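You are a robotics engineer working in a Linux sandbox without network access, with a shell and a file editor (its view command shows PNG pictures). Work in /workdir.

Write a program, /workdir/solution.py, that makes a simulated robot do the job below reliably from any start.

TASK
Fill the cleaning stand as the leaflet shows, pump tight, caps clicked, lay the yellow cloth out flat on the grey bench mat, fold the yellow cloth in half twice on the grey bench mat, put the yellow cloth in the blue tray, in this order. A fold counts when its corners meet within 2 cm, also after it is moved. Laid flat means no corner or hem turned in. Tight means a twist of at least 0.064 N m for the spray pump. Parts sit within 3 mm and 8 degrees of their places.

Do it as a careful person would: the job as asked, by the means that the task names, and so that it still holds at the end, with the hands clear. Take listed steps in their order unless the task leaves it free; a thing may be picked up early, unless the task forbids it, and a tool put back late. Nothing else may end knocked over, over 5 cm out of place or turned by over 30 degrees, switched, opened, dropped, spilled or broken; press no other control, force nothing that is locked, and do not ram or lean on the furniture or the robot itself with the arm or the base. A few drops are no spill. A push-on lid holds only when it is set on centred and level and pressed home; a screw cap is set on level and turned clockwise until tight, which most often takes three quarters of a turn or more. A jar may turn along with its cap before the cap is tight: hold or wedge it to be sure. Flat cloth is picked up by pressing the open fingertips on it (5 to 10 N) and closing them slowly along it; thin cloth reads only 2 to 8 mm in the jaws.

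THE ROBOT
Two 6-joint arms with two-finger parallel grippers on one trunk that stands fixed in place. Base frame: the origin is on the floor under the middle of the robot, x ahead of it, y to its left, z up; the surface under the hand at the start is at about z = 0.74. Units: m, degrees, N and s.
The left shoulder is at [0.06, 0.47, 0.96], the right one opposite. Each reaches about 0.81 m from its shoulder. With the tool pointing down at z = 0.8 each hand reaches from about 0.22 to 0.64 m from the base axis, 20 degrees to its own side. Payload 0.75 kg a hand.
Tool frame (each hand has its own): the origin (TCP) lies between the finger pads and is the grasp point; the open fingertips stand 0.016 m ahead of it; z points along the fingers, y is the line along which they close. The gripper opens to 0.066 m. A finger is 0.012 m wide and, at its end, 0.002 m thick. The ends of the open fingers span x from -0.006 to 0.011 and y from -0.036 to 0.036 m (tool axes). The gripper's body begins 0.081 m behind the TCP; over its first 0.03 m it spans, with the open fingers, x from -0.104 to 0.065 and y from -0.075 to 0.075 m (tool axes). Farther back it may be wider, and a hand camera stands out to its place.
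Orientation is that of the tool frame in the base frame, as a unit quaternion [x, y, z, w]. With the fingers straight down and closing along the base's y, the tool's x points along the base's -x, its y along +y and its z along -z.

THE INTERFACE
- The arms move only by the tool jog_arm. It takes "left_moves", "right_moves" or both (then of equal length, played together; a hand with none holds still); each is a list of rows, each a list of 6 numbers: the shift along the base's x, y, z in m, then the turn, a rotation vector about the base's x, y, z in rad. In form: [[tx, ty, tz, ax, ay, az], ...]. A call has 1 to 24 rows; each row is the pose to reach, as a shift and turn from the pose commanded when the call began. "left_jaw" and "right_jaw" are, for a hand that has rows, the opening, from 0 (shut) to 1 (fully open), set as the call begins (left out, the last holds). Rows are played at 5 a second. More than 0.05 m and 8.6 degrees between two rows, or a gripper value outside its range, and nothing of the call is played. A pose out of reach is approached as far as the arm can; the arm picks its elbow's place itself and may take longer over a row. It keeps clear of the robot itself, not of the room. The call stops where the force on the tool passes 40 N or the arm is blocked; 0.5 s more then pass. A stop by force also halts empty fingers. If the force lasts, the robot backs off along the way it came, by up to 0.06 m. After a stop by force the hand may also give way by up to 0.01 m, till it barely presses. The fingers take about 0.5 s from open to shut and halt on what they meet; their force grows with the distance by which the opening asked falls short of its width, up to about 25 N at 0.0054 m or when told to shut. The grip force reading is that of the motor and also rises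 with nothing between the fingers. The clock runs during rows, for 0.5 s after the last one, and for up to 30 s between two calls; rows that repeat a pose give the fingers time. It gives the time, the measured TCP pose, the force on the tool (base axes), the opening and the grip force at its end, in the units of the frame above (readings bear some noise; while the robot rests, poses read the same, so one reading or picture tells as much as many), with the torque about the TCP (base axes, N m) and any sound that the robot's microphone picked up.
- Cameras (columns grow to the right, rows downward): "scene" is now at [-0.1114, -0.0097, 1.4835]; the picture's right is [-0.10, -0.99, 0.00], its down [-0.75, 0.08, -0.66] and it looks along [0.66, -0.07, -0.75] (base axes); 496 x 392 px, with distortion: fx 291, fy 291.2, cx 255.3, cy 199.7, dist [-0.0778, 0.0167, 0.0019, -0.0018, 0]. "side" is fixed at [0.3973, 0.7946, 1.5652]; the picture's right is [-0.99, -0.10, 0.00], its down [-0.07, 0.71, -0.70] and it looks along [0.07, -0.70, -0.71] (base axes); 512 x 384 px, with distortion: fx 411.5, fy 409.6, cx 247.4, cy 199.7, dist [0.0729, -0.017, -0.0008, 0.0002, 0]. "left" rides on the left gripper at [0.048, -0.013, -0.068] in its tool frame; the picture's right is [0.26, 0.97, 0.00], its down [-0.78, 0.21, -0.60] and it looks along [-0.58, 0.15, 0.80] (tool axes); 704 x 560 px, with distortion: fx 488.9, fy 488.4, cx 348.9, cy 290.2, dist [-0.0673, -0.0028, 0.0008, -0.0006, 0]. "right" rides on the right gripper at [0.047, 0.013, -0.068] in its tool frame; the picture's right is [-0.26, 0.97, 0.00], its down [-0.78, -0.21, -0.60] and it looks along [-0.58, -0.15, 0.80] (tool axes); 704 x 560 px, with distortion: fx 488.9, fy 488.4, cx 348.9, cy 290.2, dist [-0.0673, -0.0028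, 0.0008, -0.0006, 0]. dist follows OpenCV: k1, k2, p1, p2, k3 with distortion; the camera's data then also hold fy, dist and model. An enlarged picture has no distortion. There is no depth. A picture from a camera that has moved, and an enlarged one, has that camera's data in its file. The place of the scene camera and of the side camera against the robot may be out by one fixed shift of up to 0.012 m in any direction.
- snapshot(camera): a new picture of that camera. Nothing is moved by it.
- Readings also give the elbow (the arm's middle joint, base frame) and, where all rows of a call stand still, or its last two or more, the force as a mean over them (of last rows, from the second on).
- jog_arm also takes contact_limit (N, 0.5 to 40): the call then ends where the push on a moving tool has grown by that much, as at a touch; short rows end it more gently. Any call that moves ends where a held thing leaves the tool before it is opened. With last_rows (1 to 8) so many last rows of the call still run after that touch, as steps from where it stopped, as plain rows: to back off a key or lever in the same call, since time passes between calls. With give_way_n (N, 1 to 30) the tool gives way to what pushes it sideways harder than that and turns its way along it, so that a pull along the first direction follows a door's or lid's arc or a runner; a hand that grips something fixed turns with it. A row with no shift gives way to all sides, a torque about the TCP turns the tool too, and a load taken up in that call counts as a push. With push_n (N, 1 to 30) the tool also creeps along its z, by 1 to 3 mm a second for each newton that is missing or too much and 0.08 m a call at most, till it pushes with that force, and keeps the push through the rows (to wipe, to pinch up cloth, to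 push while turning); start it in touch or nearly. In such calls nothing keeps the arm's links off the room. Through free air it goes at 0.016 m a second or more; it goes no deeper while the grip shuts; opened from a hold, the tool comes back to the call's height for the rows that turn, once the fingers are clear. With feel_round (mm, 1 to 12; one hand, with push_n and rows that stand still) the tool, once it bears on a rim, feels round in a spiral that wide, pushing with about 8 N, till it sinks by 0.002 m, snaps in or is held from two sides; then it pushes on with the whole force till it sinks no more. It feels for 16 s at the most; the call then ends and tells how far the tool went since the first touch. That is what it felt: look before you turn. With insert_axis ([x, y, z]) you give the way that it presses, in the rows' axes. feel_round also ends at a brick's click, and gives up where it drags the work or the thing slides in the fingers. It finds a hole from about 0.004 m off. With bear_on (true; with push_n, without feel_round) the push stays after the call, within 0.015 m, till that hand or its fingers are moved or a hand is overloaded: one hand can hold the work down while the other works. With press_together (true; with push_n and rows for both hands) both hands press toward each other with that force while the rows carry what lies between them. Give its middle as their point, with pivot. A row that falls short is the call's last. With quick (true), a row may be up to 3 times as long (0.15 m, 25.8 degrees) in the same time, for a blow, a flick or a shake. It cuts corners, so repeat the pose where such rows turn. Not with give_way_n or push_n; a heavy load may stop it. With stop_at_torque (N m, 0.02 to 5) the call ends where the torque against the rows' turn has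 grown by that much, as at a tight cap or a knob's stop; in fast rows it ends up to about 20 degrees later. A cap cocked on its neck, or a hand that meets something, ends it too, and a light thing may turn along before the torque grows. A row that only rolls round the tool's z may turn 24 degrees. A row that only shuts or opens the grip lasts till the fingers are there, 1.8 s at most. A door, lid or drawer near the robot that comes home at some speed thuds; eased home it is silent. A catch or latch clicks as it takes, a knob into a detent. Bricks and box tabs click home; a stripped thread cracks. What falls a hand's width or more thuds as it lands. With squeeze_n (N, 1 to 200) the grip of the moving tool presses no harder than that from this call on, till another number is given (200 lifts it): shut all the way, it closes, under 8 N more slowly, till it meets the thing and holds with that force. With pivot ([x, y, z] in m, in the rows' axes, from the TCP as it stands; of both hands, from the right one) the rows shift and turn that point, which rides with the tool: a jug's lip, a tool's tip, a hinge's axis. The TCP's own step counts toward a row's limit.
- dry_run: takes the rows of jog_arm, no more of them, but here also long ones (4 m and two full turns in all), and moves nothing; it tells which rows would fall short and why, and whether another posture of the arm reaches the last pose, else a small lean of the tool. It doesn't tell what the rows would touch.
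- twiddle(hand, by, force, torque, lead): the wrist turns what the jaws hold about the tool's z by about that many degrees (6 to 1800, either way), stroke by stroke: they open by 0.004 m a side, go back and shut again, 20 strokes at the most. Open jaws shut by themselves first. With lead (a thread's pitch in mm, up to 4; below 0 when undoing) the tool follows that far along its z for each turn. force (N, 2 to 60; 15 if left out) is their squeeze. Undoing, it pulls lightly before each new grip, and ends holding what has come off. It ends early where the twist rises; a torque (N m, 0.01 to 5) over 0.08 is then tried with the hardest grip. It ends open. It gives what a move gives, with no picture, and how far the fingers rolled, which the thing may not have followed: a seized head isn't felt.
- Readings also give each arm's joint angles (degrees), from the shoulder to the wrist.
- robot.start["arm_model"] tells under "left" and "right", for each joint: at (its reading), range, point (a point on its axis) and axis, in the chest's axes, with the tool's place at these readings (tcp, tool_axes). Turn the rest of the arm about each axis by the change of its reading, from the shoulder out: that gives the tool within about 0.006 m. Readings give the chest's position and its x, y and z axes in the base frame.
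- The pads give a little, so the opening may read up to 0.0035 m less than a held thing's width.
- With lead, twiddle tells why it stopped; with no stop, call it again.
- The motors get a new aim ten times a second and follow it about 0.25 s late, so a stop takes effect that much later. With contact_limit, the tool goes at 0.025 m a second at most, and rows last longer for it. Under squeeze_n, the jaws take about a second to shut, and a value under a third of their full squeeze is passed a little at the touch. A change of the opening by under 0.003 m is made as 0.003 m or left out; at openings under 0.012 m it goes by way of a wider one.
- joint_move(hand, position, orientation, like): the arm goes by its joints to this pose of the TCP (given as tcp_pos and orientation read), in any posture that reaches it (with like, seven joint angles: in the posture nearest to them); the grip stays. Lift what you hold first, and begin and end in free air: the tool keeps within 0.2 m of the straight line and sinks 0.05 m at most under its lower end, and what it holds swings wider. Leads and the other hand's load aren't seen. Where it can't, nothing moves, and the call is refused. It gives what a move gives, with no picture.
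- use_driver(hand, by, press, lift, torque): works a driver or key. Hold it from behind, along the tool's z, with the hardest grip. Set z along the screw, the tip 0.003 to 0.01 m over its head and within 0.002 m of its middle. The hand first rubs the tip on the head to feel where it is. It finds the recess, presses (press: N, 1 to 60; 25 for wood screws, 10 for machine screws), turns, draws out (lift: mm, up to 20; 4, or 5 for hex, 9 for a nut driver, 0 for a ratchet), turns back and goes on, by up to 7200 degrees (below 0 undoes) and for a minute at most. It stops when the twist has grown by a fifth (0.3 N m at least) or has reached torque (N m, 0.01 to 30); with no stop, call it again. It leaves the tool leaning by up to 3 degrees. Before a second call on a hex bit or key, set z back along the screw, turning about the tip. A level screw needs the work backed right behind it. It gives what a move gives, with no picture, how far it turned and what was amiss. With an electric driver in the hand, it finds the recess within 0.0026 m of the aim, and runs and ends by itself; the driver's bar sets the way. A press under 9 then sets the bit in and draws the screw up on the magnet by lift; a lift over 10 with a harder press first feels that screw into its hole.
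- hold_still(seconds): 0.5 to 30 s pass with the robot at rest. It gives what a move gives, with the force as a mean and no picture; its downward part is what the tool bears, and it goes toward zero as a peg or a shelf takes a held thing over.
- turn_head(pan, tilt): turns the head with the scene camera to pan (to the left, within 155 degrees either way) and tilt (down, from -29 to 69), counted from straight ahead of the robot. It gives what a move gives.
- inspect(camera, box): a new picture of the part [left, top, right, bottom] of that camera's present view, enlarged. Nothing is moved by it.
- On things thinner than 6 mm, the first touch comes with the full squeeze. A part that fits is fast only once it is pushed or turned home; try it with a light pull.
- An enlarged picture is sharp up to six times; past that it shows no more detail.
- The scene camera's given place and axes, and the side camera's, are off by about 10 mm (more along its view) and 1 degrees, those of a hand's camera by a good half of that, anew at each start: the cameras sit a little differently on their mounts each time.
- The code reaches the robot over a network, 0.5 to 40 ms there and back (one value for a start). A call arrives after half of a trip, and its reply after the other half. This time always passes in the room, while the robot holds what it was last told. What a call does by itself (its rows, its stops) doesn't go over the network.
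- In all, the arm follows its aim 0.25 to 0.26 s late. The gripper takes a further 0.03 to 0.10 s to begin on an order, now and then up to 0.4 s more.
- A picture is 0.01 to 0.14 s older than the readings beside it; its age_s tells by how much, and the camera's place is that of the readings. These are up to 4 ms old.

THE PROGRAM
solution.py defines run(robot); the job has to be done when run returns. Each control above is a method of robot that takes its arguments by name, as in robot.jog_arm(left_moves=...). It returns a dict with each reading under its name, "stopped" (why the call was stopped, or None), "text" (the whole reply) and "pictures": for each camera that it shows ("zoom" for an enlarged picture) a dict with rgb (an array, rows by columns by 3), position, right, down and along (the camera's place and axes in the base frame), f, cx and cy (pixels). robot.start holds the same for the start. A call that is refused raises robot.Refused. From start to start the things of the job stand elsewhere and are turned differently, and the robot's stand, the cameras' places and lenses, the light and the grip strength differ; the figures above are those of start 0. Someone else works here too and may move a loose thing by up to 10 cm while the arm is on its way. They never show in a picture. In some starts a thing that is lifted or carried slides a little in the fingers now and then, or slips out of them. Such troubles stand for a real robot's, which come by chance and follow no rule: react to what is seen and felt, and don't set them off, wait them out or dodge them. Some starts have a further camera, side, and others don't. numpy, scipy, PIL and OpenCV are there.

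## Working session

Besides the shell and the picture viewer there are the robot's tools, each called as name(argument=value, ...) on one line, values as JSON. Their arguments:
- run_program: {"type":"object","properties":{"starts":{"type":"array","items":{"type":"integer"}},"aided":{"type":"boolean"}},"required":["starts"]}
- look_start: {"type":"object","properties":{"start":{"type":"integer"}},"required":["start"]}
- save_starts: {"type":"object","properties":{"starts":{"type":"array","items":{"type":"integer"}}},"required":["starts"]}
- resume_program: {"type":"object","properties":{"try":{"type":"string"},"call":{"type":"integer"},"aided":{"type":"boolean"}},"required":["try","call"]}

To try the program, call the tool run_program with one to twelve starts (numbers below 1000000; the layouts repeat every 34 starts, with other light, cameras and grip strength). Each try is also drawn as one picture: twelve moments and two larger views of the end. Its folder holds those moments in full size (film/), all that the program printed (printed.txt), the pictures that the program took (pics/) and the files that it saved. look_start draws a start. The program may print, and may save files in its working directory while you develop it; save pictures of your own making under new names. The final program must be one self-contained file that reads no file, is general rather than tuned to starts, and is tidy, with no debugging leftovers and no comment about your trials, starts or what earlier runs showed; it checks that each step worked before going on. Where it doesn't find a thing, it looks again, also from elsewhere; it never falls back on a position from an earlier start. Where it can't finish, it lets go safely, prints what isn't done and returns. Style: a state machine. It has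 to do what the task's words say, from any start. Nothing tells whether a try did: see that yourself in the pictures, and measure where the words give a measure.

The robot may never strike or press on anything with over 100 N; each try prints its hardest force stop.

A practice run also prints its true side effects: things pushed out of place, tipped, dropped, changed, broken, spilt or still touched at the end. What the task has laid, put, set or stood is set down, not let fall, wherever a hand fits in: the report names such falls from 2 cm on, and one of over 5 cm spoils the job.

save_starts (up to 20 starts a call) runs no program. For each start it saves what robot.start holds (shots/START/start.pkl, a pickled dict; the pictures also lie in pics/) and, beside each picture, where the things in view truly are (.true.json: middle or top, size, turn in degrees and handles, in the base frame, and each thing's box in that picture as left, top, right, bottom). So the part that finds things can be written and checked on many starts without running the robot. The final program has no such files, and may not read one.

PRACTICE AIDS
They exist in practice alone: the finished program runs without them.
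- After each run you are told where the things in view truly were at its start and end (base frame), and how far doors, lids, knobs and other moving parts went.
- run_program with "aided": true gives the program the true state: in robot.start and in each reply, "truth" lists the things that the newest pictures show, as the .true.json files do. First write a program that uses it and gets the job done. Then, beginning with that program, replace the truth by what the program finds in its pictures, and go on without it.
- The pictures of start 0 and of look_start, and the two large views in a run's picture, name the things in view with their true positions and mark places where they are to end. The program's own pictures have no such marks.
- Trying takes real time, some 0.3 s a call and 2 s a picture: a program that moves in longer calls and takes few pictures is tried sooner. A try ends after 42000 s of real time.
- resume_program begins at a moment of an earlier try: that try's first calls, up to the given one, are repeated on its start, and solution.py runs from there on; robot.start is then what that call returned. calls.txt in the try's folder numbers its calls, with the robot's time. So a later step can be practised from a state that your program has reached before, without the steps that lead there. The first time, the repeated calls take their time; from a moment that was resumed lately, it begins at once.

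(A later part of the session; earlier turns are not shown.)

View /workdir/out/a.png

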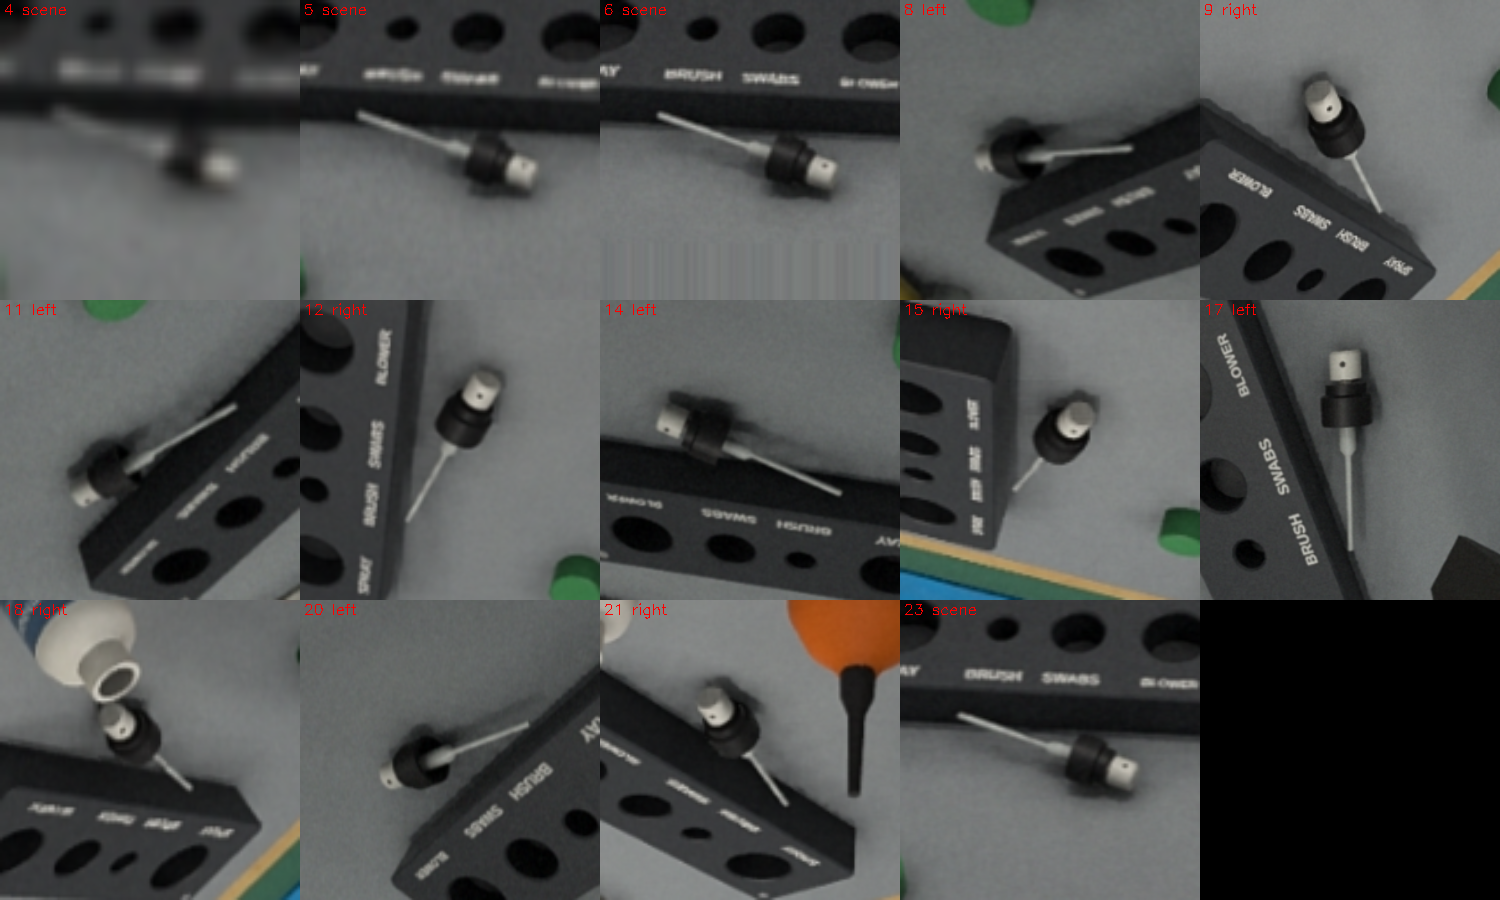

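View /workdir/out/b.png

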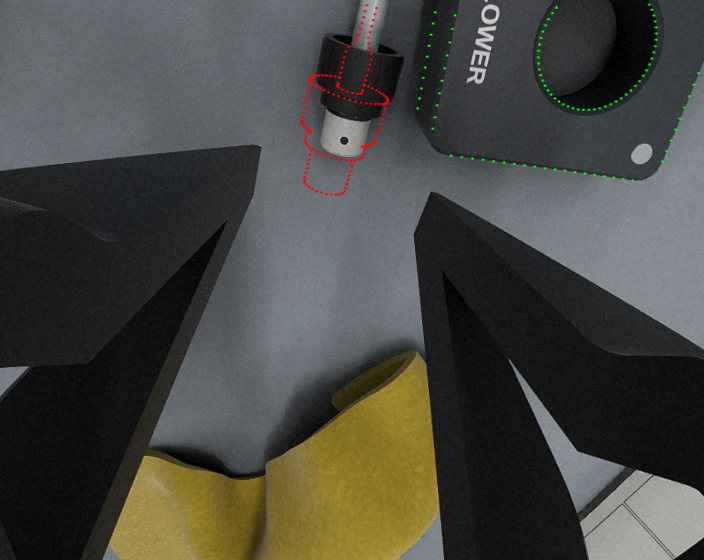

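```bash
cd /workdir/dev; cat > t_surv.py <<'EOF'
"""replay the part search on the survey pictures of earlier runs"""
from dv import *
import glob,sys,time,os
np.set_printoptions(precision=1,suppress=True,linewidth=200)
def survey_views(R):
    k=next(n for n,(name,e) in enumerate(R.L) if n>20 and name not in('snapshot','inspect') and R.L[n-1][0]=='inspect' and R.L[n-2][0]=='inspect')
    return [masked(R,n) for n in R.shots() if n<k][1:],k
if __name__=='__main__':
  names=sys.argv[1].split(',') if sys.argv[1]!='all' else list(PARTS)
  for d in sys.argv[2:]:
    d=os.path.basename(d)
    if not os.path.exists('/workdir/runs/'+d+'/cal.pkl'): continue
    R=Run(d); b=restored(sorted(glob.glob(R.dir+'/state/*'))[0]); views,k=survey_views(R); T=R.T[k-1]; out=d+' '
    for n in list(PARTS)[list(PARTS).index(names[0]):]: b.things.pop(n,None)
    for n in names:
        t0=time.time(); ok=b.locate(n,views)
        out+='| %s '%n[-5:]+(str((b.things[n].point(PARTS[n].shape.height/2)-T[n]['centre'])*1e3) if ok else 'MISSING')+' %.1fs '%(time.time()-t0)
    print(out,flush=True)
EOF
cat > t_a.py <<'EOF'
from t_surv import *
for d in ('010_start8','010_start33','010_start3'):
    R=Run(d); b=restored(sorted(glob.glob(R.dir+'/state/*'))[0]); views,k=survey_views(R); T=R.T[k-1]; n='spray pump'; b.things.pop(n,None); b.things.pop('swab tube')
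    P=PARTS[n]; t=T[n]; p=Pose([0,0,TABLE],rot_z(t['yaw']*DEG))*P.rests[0].pose; p=p.shifted((t['centre']-p.world(UP*0.044))*[1,1,0])
    print(d,'true collar',p.world(UP*0.065)*1e3,t['yaw'])
    for sc,pose in likely_poses(P.rests[0],views,b.open_cells(n),6): print('  %.2f'%sc,pose.world(UP*0.065)*1e3,bearing(pose.R[:,2])/DEG)
EOF
python3 t_a.py
```

```text
010_start8 true collar [434.9 112.  751.6] -107.0
  0.42 [ 740.  -272.2  751.6] 100.0
  0.32 [ 736.1 -208.1  751.6] 119.99999999999999
  0.28 [592.1 -35.9 751.6] -149.99999999999997
  0.28 [ 696.1 -175.9  751.6] -140.0
  0.27 [ 735.9 -187.9  751.6] -69.99999999999999
  0.27 [600.1   7.9 751.6] 140.0
010_start33 true collar [491.8 211.2 751.6] -96.0
  0.30 [475.9 191.9 751.6] 29.999999999999996
  0.28 [739.9 -95.9 751.6] -59.99999999999999
  0.28 [632.2   4.  751.6] -170.0
  0.26 [640.2  32.  751.6] 180.0
  0.26 [624.1 -27.9 751.6] -160.00000000000003
  0.25 [628.2 -12.  751.6] -170.0
010_start3 true collar [482.3 221.3 751.6] -81.0
  0.34 [467.9 224.1 751.6] -50.000000000000014
  0.26 [720.1 -83.9 751.6] -140.0
  0.26 [624.1 339.9 751.6] 150.0
  0.25 [620.1 284.1 751.6] -149.99999999999997
  0.24 [467.9 199.9 751.6] 40.0
  0.22 [687.9 -79.9 751.6] -69.99999999999999
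```

```bash
cd /workdir; python3 - <<'EOF'
import re
p='parts/p60_see.py'; s=open(p).read()
s=s.replace('''    """The allowed places where a resting thing's colours show best, as (score, pose)."""''','''    """The allowed places where a resting thing's colours show best, as (score, pose); blanks count on open ground only."""''')
s=s.replace('''    def mean_of(spots, yaw):
        shifts = [rot_z(yaw) @ [x, y, 0] * MM / CELL for x, y, *_ in spots]
        return np.mean([cv2.warpAffine(maps[spot[2:]], np.float32''','''    ground = ndimage.binary_erosion(allowed, iterations=3, border_value=1) | ~ndimage.binary_fill_holes(allowed)

    def mean_of(spots, yaw, weight=1):
        shifts = [rot_z(yaw) @ [x, y, 0] * MM / CELL for x, y, *_ in spots]
        return np.mean([cv2.warpAffine(maps[spot[2:]] * weight, np.float32''')
s=s.replace("- mean_of(rest.blanks, yaw) for","- mean_of(rest.blanks, yaw, ground) for")
open(p,'w').write(s)
EOF
cd dev; cat > t_a.py <<'EOF'
from t_surv import *
for d in sorted(glob.glob('/workdir/runs/009*')+glob.glob('/workdir/runs/010*')):
    d=os.path.basename(d)
    if not os.path.exists('/workdir/runs/'+d+'/cal.pkl'): continue
    R=Run(d); b=restored(sorted(glob.glob(R.dir+'/state/*'))[0]); views,k=survey_views(R); T=R.T[k-1]; n='spray pump'; b.things.pop(n,None); b.things.pop('swab tube',None)
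    if 'tray' not in b.things: continue
    t=T[n]; out=d
    for bands in ([(11.2, 65, "dark"), (6.6, 85, "white"), (1.3, 25, "white")],[(11.2, 63, "dark"), (11.2, 69, "dark"), (6.6, 83, "white")],[(11.2, 65, "dark"), (6.6, 83, "white"), (6.6, 83, "white"),(3.6,52,"white"),(1.3, 25, "white")]):
        rest=head_down(PARTS[n].shape,bands); p=Pose([0,0,TABLE],rot_z(t['yaw']*DEG))*rest.pose; p=p.shifted((t['centre']-p.world(UP*0.044))*[1,1,0])
        al=b.open_cells(n)&(np.min([length((CELLS-SHOULDER[h])[...,:2]) for h in HANDS],0)<0.74)
        L=likely_poses(rest,views,al,8); e=[length(pose.world(UP*0.065)-p.world(UP*0.065))*1e3 for _,pose in L]; i=int(np.argmin(e))
        out+=' | rank %d err %2.0f yaw %4.0f sc %.2f other %.2f'%(i,e[i],wrap(bearing(L[i][1].R[:,2])-t['yaw']*DEG)/DEG,L[i][0],L[0 if i else 1][0])
    print(out,flush=True)
EOF
python3 t_a.py
```

```text
009_start0 | rank 0 err 12 yaw   11 sc 0.52 other 0.44 | rank 0 err 10 yaw   11 sc 0.67 other 0.31 | rank 0 err  8 yaw    1 sc 0.52 other 0.31
009_start1 | rank 1 err  8 yaw    1 sc 0.40 other 0.46 | rank 0 err 10 yaw  -19 sc 0.56 other 0.46 | rank 0 err 12 yaw -179 sc 0.43 other 0.33
009_start13 | rank 0 err  8 yaw  -34 sc 0.42 other 0.31 | rank 0 err  7 yaw  -34 sc 0.60 other 0.33 | rank 0 err  5 yaw  -24 sc 0.42 other 0.24
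009_start15 | rank 0 err  3 yaw   -2 sc 0.49 other 0.38 | rank 0 err  4 yaw   18 sc 0.62 other 0.41 | rank 0 err  3 yaw   -2 sc 0.50 other 0.30
009_start17 | rank 1 err  8 yaw   -4 sc 0.54 other 0.56 | rank 0 err  7 yaw   16 sc 0.72 other 0.39 | rank 0 err  8 yaw   16 sc 0.55 other 0.40
009_start18 | rank 0 err  7 yaw   -5 sc 0.41 other 0.38 | rank 0 err  8 yaw    5 sc 0.55 other 0.39 | rank 0 err  7 yaw   -5 sc 0.43 other 0.29
009_start2 | rank 6 err  8 yaw  -18 sc 0.33 other 0.39 | rank 1 err 11 yaw  -38 sc 0.44 other 0.45 | rank 1 err  8 yaw  -18 sc 0.32 other 0.33
009_start7 | rank 0 err  9 yaw   21 sc 0.51 other 0.48 | rank 0 err  8 yaw   21 sc 0.72 other 0.41 | rank 0 err  6 yaw   11 sc 0.53 other 0.35
009_start9 | rank 0 err 11 yaw  -47 sc 0.46 other 0.40 | rank 0 err  9 yaw  -37 sc 0.61 other 0.44 | rank 0 err  7 yaw  -27 sc 0.46 other 0.36
010_start0 | rank 0 err 12 yaw   11 sc 0.53 other 0.44 | rank 0 err 10 yaw   21 sc 0.70 other 0.31 | rank 0 err  8 yaw    1 sc 0.54 other 0.31
010_start10 | rank 0 err  8 yaw   -1 sc 0.51 other 0.44 | rank 0 err  8 yaw    9 sc 0.68 other 0.44 | rank 0 err  7 yaw   19 sc 0.52 other 0.40
010_start11 | rank 2 err  4 yaw    1 sc 0.48 other 0.54 | rank 0 err  1 yaw  -29 sc 0.59 other 0.38 | rank 0 err  4 yaw    1 sc 0.50 other 0.38
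010_start19 | rank 0 err 21 yaw -135 sc 0.46 other 0.36 | rank 0 err 23 yaw -135 sc 0.64 other 0.42 | rank 4 err 23 yaw   25 sc 0.20 other 0.45
010_start2 | rank 3 err  8 yaw  -18 sc 0.33 other 0.40 | rank 0 err 11 yaw  -38 sc 0.44 other 0.41 | rank 0 err  8 yaw -108 sc 0.33 other 0.29
010_start25 | rank 1 err  8 yaw -160 sc 0.47 other 0.52 | rank 0 err  8 yaw -160 sc 0.63 other 0.43 | rank 0 err  5 yaw -170 sc 0.49 other 0.37
010_start29 | rank 0 err  9 yaw   20 sc 0.50 other 0.28 | rank 0 err 12 yaw   30 sc 0.67 other 0.32 | rank 0 err  9 yaw   20 sc 0.49 other 0.23
010_start3 | rank 0 err  7 yaw    1 sc 0.53 other 0.50 | rank 0 err  9 yaw   21 sc 0.68 other 0.57 | rank 0 err  7 yaw    1 sc 0.53 other 0.44
010_start33 | rank 0 err  6 yaw    6 sc 0.54 other 0.53 | rank 0 err  5 yaw   16 sc 0.76 other 0.51 | rank 0 err  4 yaw   16 sc 0.53 other 0.32
010_start5 | rank 4 err  4 yaw   14 sc 0.38 other 0.62 | rank 0 err  7 yaw   24 sc 0.54 other 0.49 | rank 2 err  4 yaw   14 sc 0.40 other 0.52
010_start8 | rank 0 err  9 yaw   27 sc 0.47 other 0.43 | rank 0 err  7 yaw   27 sc 0.65 other 0.52 | rank 0 err  5 yaw   27 sc 0.46 other 0.39
```

```bash
cd /workdir; python3 - <<'EOF'
p='parts/p60_see.py'; s=open(p).read()
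s=s.replace('''    if colour == "dark":
        return ramp(bright, -0.35, -0.7) * ramp(tint, 0.5, 0.3)''','''    if colour in DARKNESS:
        return ramp(bright, *DARKNESS[colour]) * ramp(tint, 0.5, 0.3)''')
s=s.replace('''CELL = 0.004
''','''DARKNESS = {"dark": (-0.35, -0.7), "black": (-0.65, -1.05)}
CELL = 0.004
''')
open(p,'w').write(s)
EOF
cd dev; sed -i 's/for bands in (.*):$/for bands in ([(11.2, 63, "black"), (11.2, 69, "black"), (6.6, 83, "white")],[(11.2, 62, "black"), (11.2, 72, "black"), (6.6, 81, "white"),(6.6, 86, "white")],[(11.2, 62, "black"), (11.2, 72, "black"), (6.6, 80, "white"),(6.6, 83, "white"), (6.6, 86, "white"),(3.6,52,"white")]):/' t_a.py; python3 t_a.py
```

```text
009_start0 | rank 0 err  8 yaw   31 sc 0.64 other 0.33 | rank 0 err 11 yaw   21 sc 0.58 other 0.32 | rank 0 err  9 yaw   11 sc 0.52 other 0.27
009_start1 | rank 0 err 10 yaw   -9 sc 0.54 other 0.42 | rank 0 err  9 yaw  -19 sc 0.50 other 0.38 | rank 0 err 11 yaw   -9 sc 0.45 other 0.32
009_start13 | rank 0 err  8 yaw  -24 sc 0.63 other 0.27 | rank 0 err 10 yaw  -34 sc 0.59 other 0.24 | rank 0 err 10 yaw  -34 sc 0.51 other 0.21
009_start15 | rank 0 err  7 yaw   28 sc 0.60 other 0.38 | rank 0 err  4 yaw   18 sc 0.57 other 0.37 | rank 0 err  1 yaw   -2 sc 0.50 other 0.33
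009_start17 | rank 0 err  7 yaw   16 sc 0.68 other 0.29 | rank 0 err 10 yaw   16 sc 0.65 other 0.28 | rank 0 err 10 yaw   16 sc 0.57 other 0.24
009_start18 | rank 0 err  8 yaw    5 sc 0.56 other 0.34 | rank 0 err  9 yaw    5 sc 0.49 other 0.32 | rank 0 err  9 yaw    5 sc 0.46 other 0.29
009_start2 | rank 0 err  7 yaw  -18 sc 0.44 other 0.37 | rank 0 err 10 yaw  -28 sc 0.41 other 0.34 | rank 0 err  6 yaw  -18 sc 0.36 other 0.29
009_start7 | rank 0 err  8 yaw   21 sc 0.69 other 0.38 | rank 0 err  7 yaw   21 sc 0.64 other 0.34 | rank 0 err  7 yaw   21 sc 0.56 other 0.31
009_start9 | rank 0 err  9 yaw  -37 sc 0.61 other 0.39 | rank 0 err  8 yaw  -37 sc 0.57 other 0.36 | rank 0 err  8 yaw  -37 sc 0.50 other 0.34
010_start0 | rank 0 err  8 yaw   31 sc 0.68 other 0.33 | rank 0 err 11 yaw   31 sc 0.61 other 0.31 | rank 0 err  9 yaw   11 sc 0.54 other 0.27
010_start10 | rank 0 err  6 yaw  -31 sc 0.67 other 0.43 | rank 0 err  7 yaw    9 sc 0.61 other 0.43 | rank 0 err  5 yaw   -1 sc 0.56 other 0.39
010_start11 | rank 0 err  6 yaw  -29 sc 0.57 other 0.32 | rank 0 err  3 yaw  -19 sc 0.51 other 0.32 | rank 0 err  1 yaw -169 sc 0.45 other 0.28
010_start19 | rank 0 err 23 yaw -135 sc 0.68 other 0.38 | rank 0 err 24 yaw -135 sc 0.62 other 0.37 | rank 0 err 24 yaw -135 sc 0.53 other 0.37
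010_start2 | rank 0 err 11 yaw  -38 sc 0.45 other 0.34 | rank 0 err 10 yaw  -28 sc 0.44 other 0.33 | rank 0 err 10 yaw  -28 sc 0.38 other 0.29
010_start25 | rank 0 err  8 yaw -160 sc 0.62 other 0.38 | rank 0 err  7 yaw -160 sc 0.57 other 0.36 | rank 0 err  7 yaw -160 sc 0.51 other 0.32
010_start29 | rank 0 err  8 yaw   30 sc 0.67 other 0.26 | rank 0 err 11 yaw   30 sc 0.66 other 0.27 | rank 0 err 11 yaw   30 sc 0.56 other 0.23
010_start3 | rank 0 err  9 yaw   21 sc 0.67 other 0.49 | rank 0 err  9 yaw   21 sc 0.60 other 0.42 | rank 0 err  9 yaw   21 sc 0.53 other 0.22
010_start33 | rank 0 err  5 yaw   16 sc 0.73 other 0.46 | rank 0 err  7 yaw   26 sc 0.66 other 0.43 | rank 0 err  7 yaw   26 sc 0.58 other 0.36
010_start5 | rank 0 err  4 yaw  -16 sc 0.50 other 0.40 | rank 0 err  7 yaw   24 sc 0.46 other 0.45 | rank 0 err  3 yaw    4 sc 0.41 other 0.35
010_start8 | rank 0 err  7 yaw   27 sc 0.63 other 0.45 | rank 0 err  6 yaw   27 sc 0.58 other 0.44 | rank 0 err  6 yaw   27 sc 0.51 other 0.39
```

```bash
cd /workdir; python3 - <<'EOF'
p='parts/p55_things.py'; s=open(p).read()
s=s.replace('''[(11.2, 65, "dark"), (6.6, 85, "white"), (1.3, 25, "white")]''','''[(11.2, 66, "black"), (11.2, 61, "black"), (6.6, 83, "white")]''')
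open(p,'w').write(s)
p='parts/p60_see.py'; s=open(p).read()
old=s[s.index('def best_heading'):s.index('def sharpest')]
new='''def best_heading(thing, pivot, views, others):
    """The lying thing, turned about the pivot and shifted a little to where its edges show best."""
    def trial(yaw):
        choice = Thing(thing.shape, Pose(pivot, rot_z(yaw)) * thing.pose.shifted(-pivot))
        tries = grid_of(yaw_search(choice, 8 * DEG, 4 * DEG), level_search(10 * MM, 2.5 * MM))
        return take_best(choice, views, tries, others, 2 * MM), choice

    choices = [choice for _, choice in sorted(map(trial, np.arange(0, 360, 20) * DEG), key=lambda pair: -pair[0])[:4]]
    return max(choices, key=lambda choice: home_in(choice, views, others, 3 * MM))


'''
s=s.replace(old,new)
s=s.replace('''    if isinstance(thing.shape, Slab) or is_lying(thing):
        step = min''','''    if is_lying(thing):
        take_best(thing, views, twists(np.outer(np.arange(-18, 19) * MM, thing.pose.R[:, 2] * [1, 1, 0])), others)
    if isinstance(thing.shape, Slab) or is_lying(thing):
        step = min''')
open(p,'w').write(s)
p='parts/p65_bench.py'; s=open(p).read()
s=s.replace('''        allowed = ndimage.binary_dilation(self.mat, iterations=4)
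''','''        allowed = ndimage.binary_dilation(self.mat, iterations=4) & IN_REACH
''')
s=s.replace('''

class Bench:''','''IN_REACH = np.min([length((CELLS - SHOULDER[hand])[..., :2]) for hand in HANDS], 0) < 0.76


class Bench:''')
open(p,'w').write(s)
EOF
cd dev; python3 t_surv.py "spray pump" ../runs/009_start{0,1,13,15,17,18,2,7,9} ../runs/010*
```

```text
009_start0 |  pump [5.3 3.3 1.5] 3.1s 
009_start1 |  pump [6.7 2.5 0.1] 2.8s 
009_start13 |  pump [-2.9 -0.2  0.5] 1.8s 
009_start15 |  pump [-1.5 -1.9  1.1] 3.9s 
009_start17 |  pump [-3.9  1.7  0.8] 1.6s 
009_start18 |  pump [ 1.3 -4.9  2.3] 2.6s 
009_start2 |  pump [ 1.9 -3.2  2. ] 3.7s 
009_start7 |  pump [-3.3 -1.1  0.2] 2.8s 
009_start9 |  pump [ 3.  -3.6  0.4] 3.6s 
010_start0 |  pump [5.6 3.6 1.2] 3.0s 
010_start10 |  pump [1.1 1.7 0.4] 3.3s 
010_start11 |  pump [ 3.5 -0.8  1.1] 3.8s 
010_start19 |  pump [ 3.  -2.4 -1.1] 2.9s 
010_start2 |  pump [ 1.6 -3.6  1.5] 4.0s 
010_start25 |  pump [-3.7  0.4 -0.1] 4.3s 
010_start29 |  pump [-1.1  4.  -0.4] 1.9s 
010_start3 |  pump [-3.8  1.5 -1. ] 3.1s 
010_start33 |  pump [-0.6 -0.1  0.7] 3.2s 
010_start5 |  pump [-1.7 -1.2  1.7] 4.1s 
010_start8 |  pump [1.6 2.2 1.6] 3.6s 
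```

```bash
cd /workdir/dev; python3 t_log.py 010_start25 50 64 | cut -c1-220; grep "REFUSED\|blocked" ../runs/010_start25/notes.txt | cut -c1-500; python3 - <<'EOF'
from dv import *
R=Run('010_start25')
for n in (52,53,54,61,62):
    e=R.L[n][1]; print(n,R.L[n][0],{k:v for k,v in e['args'].items() if 'moves' not in k}); t=R.tool(n,'left'); print(t.p,t.R[:,2],t.R[:,0], chain('left',R.q[n]['left'])[:2])
print(R.L[53][1]['text'])
EOF
```

```text
50 jog_arm 0 t 79.8 cmd q [ 30.5 -23.6 110.2  -1.9  91.2  32. ] q [ 30.  -23.2 110.4  -2.1  91.4  31.2] err [ 0.5 -2.4 -2.5] F [2.9, 1.0, -0.2] 
52 jog_arm 0 t 86.0 cmd q [ 30.5 -23.6 110.2  -1.9  91.2  32. ] q [ 30.  -23.2 110.4  -2.1  91.4  31.2] err [ 0.4 -2.3 -2.3] F [1.6, 0.7, -0.2] 
53 jog_arm 0 t 88.0 cmd q [ 30.5 -23.6 110.2  -1.9  91.2  32. ] q [ 30.  -23.3 110.4  -2.1  91.4  31.2] err [ 0.2 -2.4 -2.2] F [2.6, 1.2, 0.2] 
54 jog_arm 18 t 92.0 cmd q [ -84.1   68.6   48.7   43.2   80.  -117.4] q [ -82.3   52.    75.    41.5   69.3 -119.8] err [-3.8 67.6 22.4] F [-0.8, 13.0, 2.4] 
55 jog_arm 11 t 95.3 cmd q [ -88.4   41.7   65.6   37.1   85.5 -112.6] q [ -87.1   28.9   83.    33.4   80.5 -110.6] err [-4.5 64.5  8. ] F [0.2, -0.1, -7.5] 
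56 joint_move 0 t 96.5 cmd q [ -88.6   44.1   65.6   37.6   85.5 -113.2] q [ -88.3   44.2   66.6   37.    84.9 -112.8] err [ 0.1  3.5 -6.7] F [-0.6, 14.7, -0.6] 
57 jog_arm 15 t 100.2 cmd q [ 30.5 -22.1 110.2  -1.9  91.2  32. ] q [ 30.4 -22.4 111.   -2.   90.8  31.9] err [-1.3 -1.6 -3.6] F [-4.0, -4.6, -7.0] 
61 jog_arm 18 t 105.2 cmd q [ -84.1   68.6   48.7   43.2   80.  -117.4] q [ -82.1   52.5   74.1   41.4   69.5 -119.6] err [-2.  65.1 22. ] F [-1.5, 12.2, 3.3] 
62 joint_move 0 t 106.1 cmd q [ -84.2   68.6   48.7   43.3   80.  -117.4] q [ -82.2   52.7   73.7   41.5   69.7 -119.9] err [-1.4 64.1 22. ] F [1.3, -10.0, 0.2] stopped (left hand): the arm was blocked (hand on the robot
63 jog_arm 11 t 109.5 cmd q [ -88.2   42.5   64.3   37.3   85.8 -112.7] q [ -86.4   29.5   81.    33.4   81.2 -110.6] err [-1.4 63.1 12.7] F [1.4, -0.6, -7.8] 
64 joint_move 0 t 110.7 cmd q [ -88.4   44.9   64.3   37.7   85.8 -113.3] q [ -88.2   45.    65.4   37.3   85.2 -112.9] err [-0.1  3.4 -6.8] F [-0.3, 15.0, -1.8] 
[54 92s]   < REFUSED joint_move it found no way there; nothing moved
[62 106s]   < joint_move stopped (left hand): the arm was blocked (hand on the robot's body); the commanded pose is now the measured one | stops so far: 1 / stopped (left hand): the arm was blocked (hand on the robot's body); the commanded pose is now the measured one
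[69 120s]   < REFUSED joint_move it found no way there; nothing moved
52 jog_arm {}
[0.22 0.56 1.06] [ 0.01  0.01 -1.  ] [-1.   -0.   -0.01] (array([-0.04,  0.41,  1.24]), array([0.22, 0.56, 1.26]))
53 jog_arm {}
[0.22 0.56 1.06] [ 0.01  0.01 -1.  ] [-1.   -0.   -0.01] (array([-0.04,  0.41,  1.24]), array([0.21, 0.56, 1.26]))
54 jog_arm {'left_jaw': 0.6424242424242423}
[0.24 0.03 0.82] [ 0.63  0.21 -0.75] [-0.72 -0.21 -0.66] (array([0.09, 0.23, 1.15]), array([ 0.12, -0.01,  0.97]))
61 jog_arm {'left_jaw': 0.6424242424242423}
[0.24 0.03 0.82] [ 0.63  0.21 -0.75] [-0.72 -0.22 -0.66] (array([0.09, 0.23, 1.15]), array([ 0.13, -0.01,  0.97]))
62 joint_move {'hand': 'left', 'position': [0.24691641200791078, -0.030135321324569586, 0.7910861148050004], 'orientation': [-0.1500915662730835, 0.9140780803106732, 0.07169636056907264, 0.36985594048277287]}
[0.24 0.03 0.82] [ 0.63  0.21 -0.75] [-0.71 -0.22 -0.66] (array([0.09, 0.23, 1.15]), array([ 0.13, -0.01,  0.97]))
t: 88.0
left_tcp_pos: [0.2228, 0.5558, 1.0564]
left_orientation: [0.011, 1.0, -0.009, 0.02]
left_contact_force: [2.6, 1.2, 0.2]
left_wrist_torque: [0.02, -0.09, 0.0]
left_grip_width: 0.0422
left_grasp_force: 0.1
left_joint angles: [-30.0, -34.5, 0.0, 121.6, 2.1, 91.4, -31.2]
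left_elbow: [-0.0439, 0.4099, 1.2411]
right_tcp_pos: [0.2445, -0.5222, 1.052]
right_orientation: [-0.009, 1.0, -0.007, 0.012]
right_contact_force: [0.8, 0.0, -8.6]
right_wrist_torque: [0.02, -0.26, 0.04]
right_grip_width: 0.0341
right_grasp_force: 0.0
right_joint angles: [-15.4, -33.0, 0.0, 121.5, -0.4, 90.0, -16.5]
right_elbow: [-0.049, -0.44, 1.2438]
right joints allow a turn about the tool's z of: [190.0, -150.0]
chest position: [0.0001, -0.0001, 0.96]
chest axes: [[1.0, 0.0, 0.0], [0.0, 1.0, 0.0], [0.0, 0.0, 1.0]]
head pan, tilt: [3.0, 50.0]
```

View /workdir/start0/pics/000_side.png

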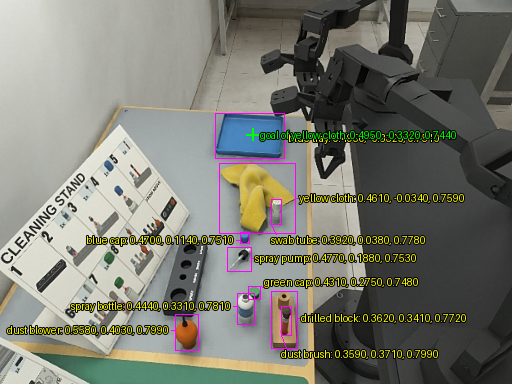

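```bash
cd /workdir/dev; cat > e6.py <<'EOF'
exec(open('/workdir/dev/e_common.py').read())
def probe(c,h,poses):
    s=forward(h,c.arms[h].aim)
    try: r=c.robot.r.dry_run(**{h+'_moves':[s.offset_to(p).tolist() for p in poses]}); return r['text'].replace('\n',' / ')
    except Exception as e: return 'EXC %s'%e
def exp(robot):
    c=Cell(robot)
    for h in HANDS: c.anchor(h,PARKED[h])
    for y in (0.0,0.2):
      for z in (0.76,0.80,0.84,0.88,0.92,0.96,1.05):
        P=[Pose([0.3,y,1.0],tool_down(0)),Pose([0.3,y,z],tool_down(0))]+[Pose([x,y,z],tool_down(0)) for x in np.arange(0.29,0.075,-0.01)]
        note(y,z,probe(c,'left',P)[:700])
    for yaw in (0,-90):
        c.anchor('right',Pose([0.4,-0.1,0.8],tool_down(-yaw*DEG)))
        P=[Pose([0.4,0.2,1.0],tool_down(yaw*DEG)),Pose([0.4,0.2,0.8],tool_down(yaw*DEG))]+[Pose([0.4,y,0.8],tool_down(yaw*DEG)) for y in np.arange(0.16,-0.055,-0.01)]
        note('pair',yaw,probe(c,'left',P)[:700])
        c.anchor('right',Pose([0.3,-0.4,1.0],tool_down(0)))
EOF
python3 mk.py e6.py
```

```text
(no output)
```

run_program(starts=[25])

```text
start 25: the program ran to its end; ended at 12 s after 22 calls; force stops 0; side effects: none; picture: runs/011_start25/film.png
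truly, at the start (base frame, m): spray bottle middle [0.342, -0.159, 0.781], turned -93.0 degrees; swab tube middle [0.397, 0.064, 0.778], turned -70.0 degrees; dust blower middle [0.541, 0.23, 0.799], turned 0.0 degrees; dust brush middle [0.319, 0.132, 0.799], turned -105.0 degrees; spray pump middle [0.452, -0.044, 0.753], turned 70.0 degrees; blue cap middle [0.345, 0.218, 0.751], turned -48.0 degrees; green cap middle [0.399, 0.187, 0.748], turned 96.0 degrees; yellow cloth middle [0.413, -0.23, 0.761], its own corners [[0.39, -0.146, 0.743], [0.443, -0.23, 0.743], [0.531, -0.309, 0.747], [0.296, -0.205, 0.746]], 25% lying open; grey bench mat top [0.595, -0.22, 0.74], turned -90.0 degrees; care tray top [0.445, -0.532, 0.744], turned -90.0 degrees; drilled block middle [0.311, 0.103, 0.772], turned -105.0 degrees; blue tray middle [0.445, -0.532, 0.751], turned -90.0 degrees; phone frame middle [0.345, 0.395, 0.756], turned -90.0 degrees; glass back middle [0.45, 0.395, 0.753], turned -90.0 degrees; large parts board middle [0.463, 0.395, 0.746], turned -90.0 degrees
truly, at the end (base frame, m): spray bottle middle [0.342, -0.159, 0.781], turned -93.0 degrees; swab tube middle [0.397, 0.064, 0.778], turned -70.0 degrees; dust blower middle [0.541, 0.23, 0.799], turned 0.0 degrees; dust brush middle [0.319, 0.132, 0.799], turned -105.0 degrees; spray pump middle [0.452, -0.044, 0.753], turned 70.0 degrees; blue cap middle [0.345, 0.218, 0.751], turned -48.0 degrees; green cap middle [0.399, 0.187, 0.748], turned 96.0 degrees; yellow cloth middle [0.413, -0.23, 0.761], its own corners [[0.39, -0.146, 0.743], [0.443, -0.23, 0.743], [0.531, -0.309, 0.747], [0.296, -0.205, 0.746]], 25% lying open; grey bench mat top [0.595, -0.22, 0.74], turned -90.0 degrees;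 care tray top [0.445, -0.532, 0.744], turned -90.0 degrees; press bar middle [0.313, 0.645, 0.756], turned -90.0 degrees; blue tray middle [0.445, -0.532, 0.751], turned -90.0 degrees; thumb nut middle [0.385, 0.557, 0.751], turned -90.0 degrees; press parts board middle [0.353, 0.645, 0.746], turned -90.0 degrees; phone frame middle [0.345, 0.395, 0.756], turned -90.0 degrees; glass back middle [0.45, 0.395, 0.753], turned -90.0 degrees
```

```bash
cd /workdir/runs; cat 011*/notes.txt | cut -c1-600
```

```text
[2 4s] 0.0 0.76 left hand would fall short: row 9, 10, 11, 12, 13, 14, 15, 16, 17, 18, 19, 20, 21, 22, 23, 24 (row 9: the arm would meet the robot's body; short by 0.006 m and 0.0 degrees; no clear posture reaches the last pose from here)
[2 4s] 0.0 0.8 left hand would fall short: row 13, 14, 15, 16, 17, 18, 19, 20, 21, 22, 23, 24 (row 13: the arm would meet the robot's body; short by 0.007 m and 0.0 degrees; no clear posture reaches the last pose from here)
[2 4s] 0.0 0.84 left hand would fall short: row 14, 15, 16, 17, 18, 19, 20, 21, 22, 23, 24 (row 14: the arm would meet the robot's body; short by 0.009 m and 0.0 degrees; no clear posture reaches the last pose from here)
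[2 4s] 0.0 0.88 every row is in reach
[2 4s] 0.0 0.92 every row is in reach
[2 4s] 0.0 0.96 every row is in reach
[2 4s] 0.0 1.05 every row is in reach
[2 4s] 0.2 0.76 left hand would fall short: row 9, 10, 11, 12, 13, 14, 15, 16, 17, 18, 19, 20, 21, 22, 23, 24 (row 9: the arm would meet the robot's body; short by 0.007 m and 0.0 degrees; no clear posture reaches the last pose from here)
[2 4s] 0.2 0.8 left hand would fall short: row 13, 14, 15, 16, 17, 18, 19, 20, 21, 22, 23, 24 (row 13: the arm would meet the robot's body; short by 0.007 m and 0.0 degrees; no clear posture reaches the last pose from here)
[2 4s] 0.2 0.84 left hand would fall short: row 14, 15, 16, 17, 18, 19, 20, 21, 22, 23, 24 (row 14: the arm would meet the robot's body; short by 0.009 m and 0.0 degrees; no clear posture reaches the last pose from here)
[2 4s] 0.2 0.88 every row is in reach
[2 4s] 0.2 0.92 every row is in reach
[2 4s] 0.2 0.96 every row is in reach
[2 4s] 0.2 1.05 every row is in reach
[3 6s] pair 0 left hand would fall short: row 21, 22, 23, 24 (row 21: the arm would meet the other arm; short by 0.007 m and 0.0 degrees; no clear posture reaches the last pose from here; it does with the tool turned by [-30.0, 0.0, 0.0] degrees about the base axes)
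[5 10s] pair -90 left hand would fall short: row 15, 16, 17, 18, 19, 20, 21, 22, 23, 24 (row 15: the arm would meet the other arm; short by 0.004 m and 0.0 degrees; no clear posture reaches the last pose from here)
[6 12s] END wall 25 cpu 1
```

```bash
cd /workdir
python3 - <<'EOF'
p='parts/p65_bench.py'; s=open(p).read()
s=s.replace('''        room = np.where(heap > 0, np.maximum(points[:, 2] - TABLE - heap, 0.004), 1.0)
''','''        room = np.where(heap > 0, np.maximum(points[:, 2] - TABLE - heap, 0.004), 1.0)
        room = np.minimum(room, length(np.maximum(points[:, ::2] - PLATFORM_EDGE, 0)))
''')
s=s.replace('''IN_REACH =''','''PLATFORM_EDGE = np.array([0.178, 0.862])  # x and z of the upper front edge of the robot's body
IN_REACH =''')
s=s.replace('''"""How far each of the points keeps from the things."""''','''"""How far each of the points keeps from the things and the robot's body."""''')
old=s[s.index('    def refresh(self):'):s.index('    def room(self')]
new='''    def refresh(self, more_views=()):
        """Check that the loose parts are where they were, and search for those that are not."""
        views = self.overview() + list(more_views)
        for name in [name for name in PARTS if name in self.things and name not in self.mounted]:
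            thing, others = Thing(PARTS[name].shape, self.things[name].pose), self.others(name)
            share = colour_share(name, thing, views, others)
            if share is not None and share < 0.3 and fit_edges(thing, views, table_freedom(thing, 2 * MM), others) < 0.45:
                del self.things[name]
        for name in PARTS:
            if name not in self.things:
                self.locate(name, views)

'''
s=s.replace(old,new)
old=s[s.index('        for spots in zip(*VIEWPOINTS'):s.index('        support = cell')]
s=s.replace(old,'''        views += self.look_round(stand)
''')
s=s.replace('''        cell.move_both(PARKED, 0.045)
        if any(sum''','''        if any(sum''')
s=s.replace('''    def mat_point(self''','''    def look_round(self, target):
        """Pictures of a place from both hands' cameras, taken from all sides."""
        cell, views = self.cell, []
        for spots in zip(*VIEWPOINTS.values()):
            cell.move_both({hand: looking_at(hand, [min(target[0], 0.62) + x, y, z], yaw * DEG, target + [0.02, 0, 0.02])
                            for hand, (x, y, z, yaw) in zip(VIEWPOINTS, spots)}, 0.045, dict.fromkeys(HANDS, JAW_SPAN))
            views += [cell.view(hand) for hand in HANDS]
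        cell.move_both(PARKED, 0.045)
        return views

    def mat_point(self''')
open(p,'w').write(s)

p='parts/p40_arm.py'; s=open(p).read()
old=s[s.index('    def bearing_down'):s.index('class Cell')]
s=s.replace(old,'''    def pushing(self, force):
        """The change of the joints' aims that makes a blocked tool push with that force."""
        return COMPLIANCE * (force @ jacobian(self.hand, self.q)[:3])


''')
s=s.replace('''        self.width = reply[self.hand + "_grip_width"]
''','''        self.width = reply[self.hand + "_grip_width"]
        self.force = np.array(reply[self.hand + "_contact_force"])
''')
open(p,'w').write(s)

p='parts/p55_things.py'; s=open(p).read()
s=s.replace('''"spray pump": ("spray bottle", 19.5, 81.6)''','''"spray pump": ("spray bottle", 20, 81.6)''')
open(p,'w').write(s)

p='parts/p75_stand.py'; s=open(p).read()
s=s.replace('''CLICK_FORCES = (6, 12, 18, 24, 30)
COLLAR_GRIP = 0.0645, 0.011, 0.001
''','''CLICK_FORCES = (9, 15, 21, 27, 33, 39)
COLLAR_GRIP = 0.0645, 0.011, 0.001
THREAD_LEAD, THREAD_TRAVEL, STROKE_STEP = 0.002, 0.007, 8 * DEG
''')
old=s[s.index('        colour = colour_share(name, found'):s.index('    def close_on')]
new='''        note("  hover", name, edges, before.offset_to(found.pose)[:3] * 1e3)
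        if edges < (0.35 if name in self.bench.mounted else 0.52):
            self.bench.forget(name)
            raise Trouble(f"the {name} is not where it was")
        thing.pose = found.pose
        tool = (found.pose * before.inverse() * tool if is_lying(thing)
                else tool.shifted(found.point(grip.height) - before.world(UP * grip.height)))
        if self.bench.arm_room(self.hand, tool, self.arm.width, [name, MOUNTS[name][0]][:1 + (MOUNTS[name][0] in PARTS)]) < -MM:
            raise Trouble(f"the {name} needs another grip")
        return tool

'''
s=s.replace(old,new)
s=s.replace('''    def close_on(self, grip, tool):
        """Bring the open fingers round a part and shut them on it."""
        opening = self.arm.width
        self.glide''','''    def reach_round(self, grip, tool):
        """Bring the open fingers round a part."""
        self.glide''')
s=s.replace('''        self.cell.grip({self.hand: 0}, 2, squeeze_n=grip.part.squeeze)
''','''
    def close_on(self, grip, squeeze):
        opening = self.arm.width
        self.cell.grip({self.hand: 0}, 2, squeeze_n=squeeze)
''')
s=s.replace('''        self.close_on(grip, self.hover_over(grip, transfer.pick.tool, transfer.pick.gap))
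''','''        self.reach_round(grip, self.hover_over(grip, transfer.pick.tool, transfer.pick.gap))
        self.close_on(grip, grip.part.squeeze)
''')
old=s[s.index('    def press_home'):]
new='''    def press_home(self, name):
        """Press on the cap with the shut fingertips, harder and harder, till it clicks; returns whether it did."""
        cap, R = self.bench.things[name], self.arm.pose.R
        tips = np.concatenate(finger_pieces(0)[:2]) @ R.T
        weights = np.exp((tips[:, 2].min() - tips[:, 2]) / (0.7 * MM))
        touch = Pose(cap.point(cap.shape.height) - weights @ tips / weights.sum(), R)
        self.travel({self.hand: touch.shifted(UP * 0.025)}, 0)
        self.cell.heard = ""
        self.glide((touch.shifted(UP * 0.008), 0.008), (touch.shifted(-UP * 0.001), 0.003))
        rest = self.arm.aim
        for force in CLICK_FORCES:
            if "snap" not in self.cell.heard and self.arm.anchored and self.arm.force[2] < 33:
                self.cell.play({self.hand: [rest + self.arm.pushing(-UP * force)] * 2})
                note("  press", force, (self.arm.pose.p - touch.p) * 1e3, self.arm.force)
        self.glide((self.arm.pose.shifted(UP * 0.02), 0.008))
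        self.let_go(0.04)
        return "snap" in self.cell.heard

    def sight_mounted(self, name, seat):
        """The part, as the cameras see it on or about its seat, and the share of its edges that show."""
        views = [self.cell.view(self.hand), self.cell.view("scene", seat.p + UP * 0.04, 0.07)]
        thing, others, axis = Thing(PARTS[name].shape, seat), self.bench.others(name), seat.R[:, 2]
        take_best(thing, views, twists(np.outer(np.arange(-8 if name == "spray pump" else -2, 9) * MM, axis)), others)
        edges = fit_edges(thing, views, wobble(1 * MM, 1.5 * MM, 2.5 * DEG), others)
        if edges < 0.55:
            other, leans = Thing(thing.shape, seat), np.arange(-24, 25, 4)[:, None] * DEG
            take_best(other, views, grid_of(twists(np.outer(np.arange(0, 26, 3) * MM, axis)),
                                            *(twists(turns=leans * way, about=axis * 0.012) for way in np.eye(3)[:2])),
                      others, 2 * MM)
            rival = fit_edges(other, views, wobble(2 * MM, 2 * MM, 3 * DEG), others)
            if rival > edges + 0.08:
                return other, rival
        return thing, edges

    def check_mount(self, name, seat):
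        """Look whether the part sits in its place; if it leans or stands proud there, note how."""
        thing, edges = self.sight_mounted(name, seat)
        off = thing.pose.p - seat.p
        note("  mounted", name, edges, off * 1e3, angle_between(thing.pose.R[:, 2], UP) / DEG)
        if edges < 0.4:
            self.bench.forget(name)
            raise Trouble(f"the {name} is not in its place")
        self.bench.things[name] = thing
        if length(off[:2]) > 0.004 or off[2] > 0.005 or angle_between(thing.pose.R[:, 2], UP) > 7 * DEG:
            self.bench.mounted.discard(name)
            raise Trouble(f"the {name} does not sit right")
        if name in HOLES:
            thing.pose.p[2] = seat.p[2]
        self.bench.mounted.add(name)

    def screwing_stroke(self):
        """A grip on the pump's collar from above, and the longest clockwise run of tool poses that is clear."""
        pump, best = self.bench.things["spray pump"], (0, None, None)
        for lean in (0, 6, 12, 18):
            grip = Grip("spray pump", lean * DEG, *COLLAR_GRIP)
            tools = [Pose(pump.point(grip.height) - UP * grip.height, rot_z(-yaw)) * grip.held.inverse()
                     for yaw in np.arange(0, 2 * np.pi, STROKE_STEP)]
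            clear = [all(within_reach("left", pose) and self.bench.arm_room(
                "left", pose, grip.opening(0.014), ["spray pump", "spray bottle"]) > 0.003 for pose in (tool, tool * HOVER))
                for tool in tools]
            for fits, run in itertools.groupby(zip(clear * 2, tools * 2), key=lambda pair: pair[0]):
                run = [tool for _, tool in run]
                if fits and len(run) - lean > best[0]:
                    best = len(run) - lean, grip, run
        if not best[1]:
            raise Trouble("the hand has no room to turn the pump")
        return best[1:]

    def twist(self, tools, down, aside, torque):
        """Turn the held pump through these poses, with the bottle wedged in its hole; returns why it stopped."""
        arm = self.arm
        side = np.cross(unit(at_height(tools[0].p - SHOULDER[self.hand], 0)), UP) * (aside > 0)
        brace = arm.aim - inverse(self.hand, tools[0]) + arm.pushing(side * aside - UP * down)
        aims = [inverse(self.hand, tool.shifted(side * 0.006)) + brace for tool in tools]
        self.cell.play({self.hand: aims[:1] * 2})
        return self.cell.play({self.hand: aims[1:]}, **({"stop_at_torque": torque} if torque else {}))


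'''
s=s.replace(old,new)
open(p,'w').write(s)
EOF
cd dev; python3 - <<'EOF'
s=open('e5.py').read()
s=s.replace('''    if 'cap' in name: note('CLICK',F.press_home())
    F.let_go(tr.grip.opening(0.009))
    try: F.check_mount(name,seat)
''','''    F.let_go(tr.grip.opening(0.009))
    try:
        F.check_mount(name,seat)
        if 'cap' in name and 'snap' not in c.heard: note('CLICK',F.press_home(name)); F.check_mount(name,seat)
''')
old=s[s.index('VAR='):s.index('def exp')]
new='''VAR=[(14,0,15,0.1),(6,4,15,0.1),(10,3,20,0.08),(3,6,12,0.12)]
def screw(c,b,F):
    name='spray pump'; F.use('left'); base=b.things['spray bottle']; arm=F.arm
    press,wedge,squeeze,torque=VAR[S%4]; note('VARIANT press,wedge,squeeze,torque',press,wedge,squeeze,torque)
    def state(tag):
        T=TAP.last['left_wrist_torque']; Fo=arm.force; lag=(arm.aim-arm.q)[5]/DEG
        c.view('scene',base.point(0.06),0.07); p,bo=TAP.truth[name],TAP.truth['spray bottle']
        note('  turn',tag,'q5 %.0f lag %.2f'%(arm.q[5]/DEG,lag),'Tz',T[2],'F',Fo,'pump',p['yaw'],'bottle',bo['yaw'],'rel',(p['yaw']-bo['yaw']+180)%360-180,'z',p['foot_top_z'],bo['foot_top_z'][0],'tilt',bo['tilt'],'err',(arm.pose.p-tools[0].p)*1e3)
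    def approach():
        g,tools=F.screwing_stroke(); note('STROKE',len(tools)*8,'lean',angle_between(tools[0].R[:,2],-UP)/DEG)
        first=F.hover_over(g,tools[0],0.014); F.reach_round(g,first); return g,[t.shifted(first.p-tools[0].p) for t in tools]
    g,tools=approach(); state('begin')
    for stroke in range(6):
        F.close_on(g,squeeze)
        for k in range(0,len(tools)-1,14):
            if k: arm.aim=rest+inverse('left',tools[k])-inverse('left',tools[0]); keep=1
            else: rest=arm.aim.copy()
            if not k:
                side=np.cross(unit(at_height(tools[0].p-SHOULDER['left'],0)),UP)*(wedge>0)
                brace=arm.aim-inverse('left',tools[0])+arm.pushing(side*wedge-UP*press); aims=[inverse('left',t.shifted(side*0.006))+brace for t in tools]
                c.play({'left':aims[:1]*2}); state('braced')
            else: arm.aim=aims[k]
            st=c.play({'left':aims[k+1:k+15]},stop_at_torque=torque); state(k)
            if st: break
        if st: break
        tools=[t.shifted(-UP*THREAD_LEAD*len(tools)*8/360) for t in tools]
        F.glide((tools[-1],0.01)); c.grip({'left':g.opening(0.014)}); c.follow({'left':tools[::-1]})
        c.follow({'left':[tools[0].shifted(UP*0.004),tools[0].shifted(UP*0.004),tools[0]]})
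    F.let_go(0.036); F.check_mount(name,seat_of(name,base)); save(b); state('after')
    if S<50: return
    g,tools=approach()
    for k,(sq,w) in enumerate(((10,5),(15,7),(200,10))):
        T=tools[k*8:k*8+9]; F.glide((T[0],0.01)); F.close_on(g,sq); note('OVERDO',sq,w)
        for j in range(0,8,4):
            if j: c.play({'left':aims[5:]})
            else:
                side=np.cross(unit(at_height(T[0].p-SHOULDER['left'],0)),UP); brace=arm.aim-inverse('left',T[0])+arm.pushing(side*w-UP*8); aims=[inverse('left',t.shifted(side*0.006))+brace for t in T]
                c.play({'left':aims[:1]*2+aims[:5]})
            state('over')
        F.glide((T[-1],0.01)); c.grip({'left':g.opening(0.014)})
    F.let_go(0.036); F.check_mount(name,seat_of(name,base)); save(b)
'''
s=s.replace(old,new)
s=s.replace("    for name in MOUNTS:\n","    for name in MOUNTS:\n        if 'dust' in name: continue\n")
s=s.replace("        for attempt in range(3):\n","        for attempt in range(2):\n            if name not in b.things or MOUNTS[name][0] not in b.mounted|{'stand'}: break\n")
open('e5.py','w').write(s)
EOF
python3 mk.py e5.py && timeout 500 python3 t_plan.py 3 8 10 25 33
```

```text
 3 -0.38 | L0/0:4 | L16/4:77 L40/54:27 | L0/0:1 | L0/0:2 | L0/0:10 | L0/0:2 | L5/5:18  18s
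 8 -0.43 | L0/0:6 | L16/4:77 L40/54:28 | L0/0:3 | L0/0:2 | L40/40:65 | L0/0:1 | L0/0:10  16s
10 -0.48 | L40/40:53 | L24/70:45 | R5/5:19 L10/10:10 | L5/5:33 | L15/15:58 | L20/20:40 | R35/35:46  2s
25 -0.53 | L35/35:36 | R16/16:69 R32/62:39 | L10/10:13 | R40/40:48 | R35/35:41 | L30/30:77 | L0/0:26 R25/25:26  8s
33 -0.28 | L0/0:0 | L32/28:119 L40/54:27 | L0/0:0 | L0/0:3 | L0/0:10 | L0/0:2 | L0/0:4  16s
```

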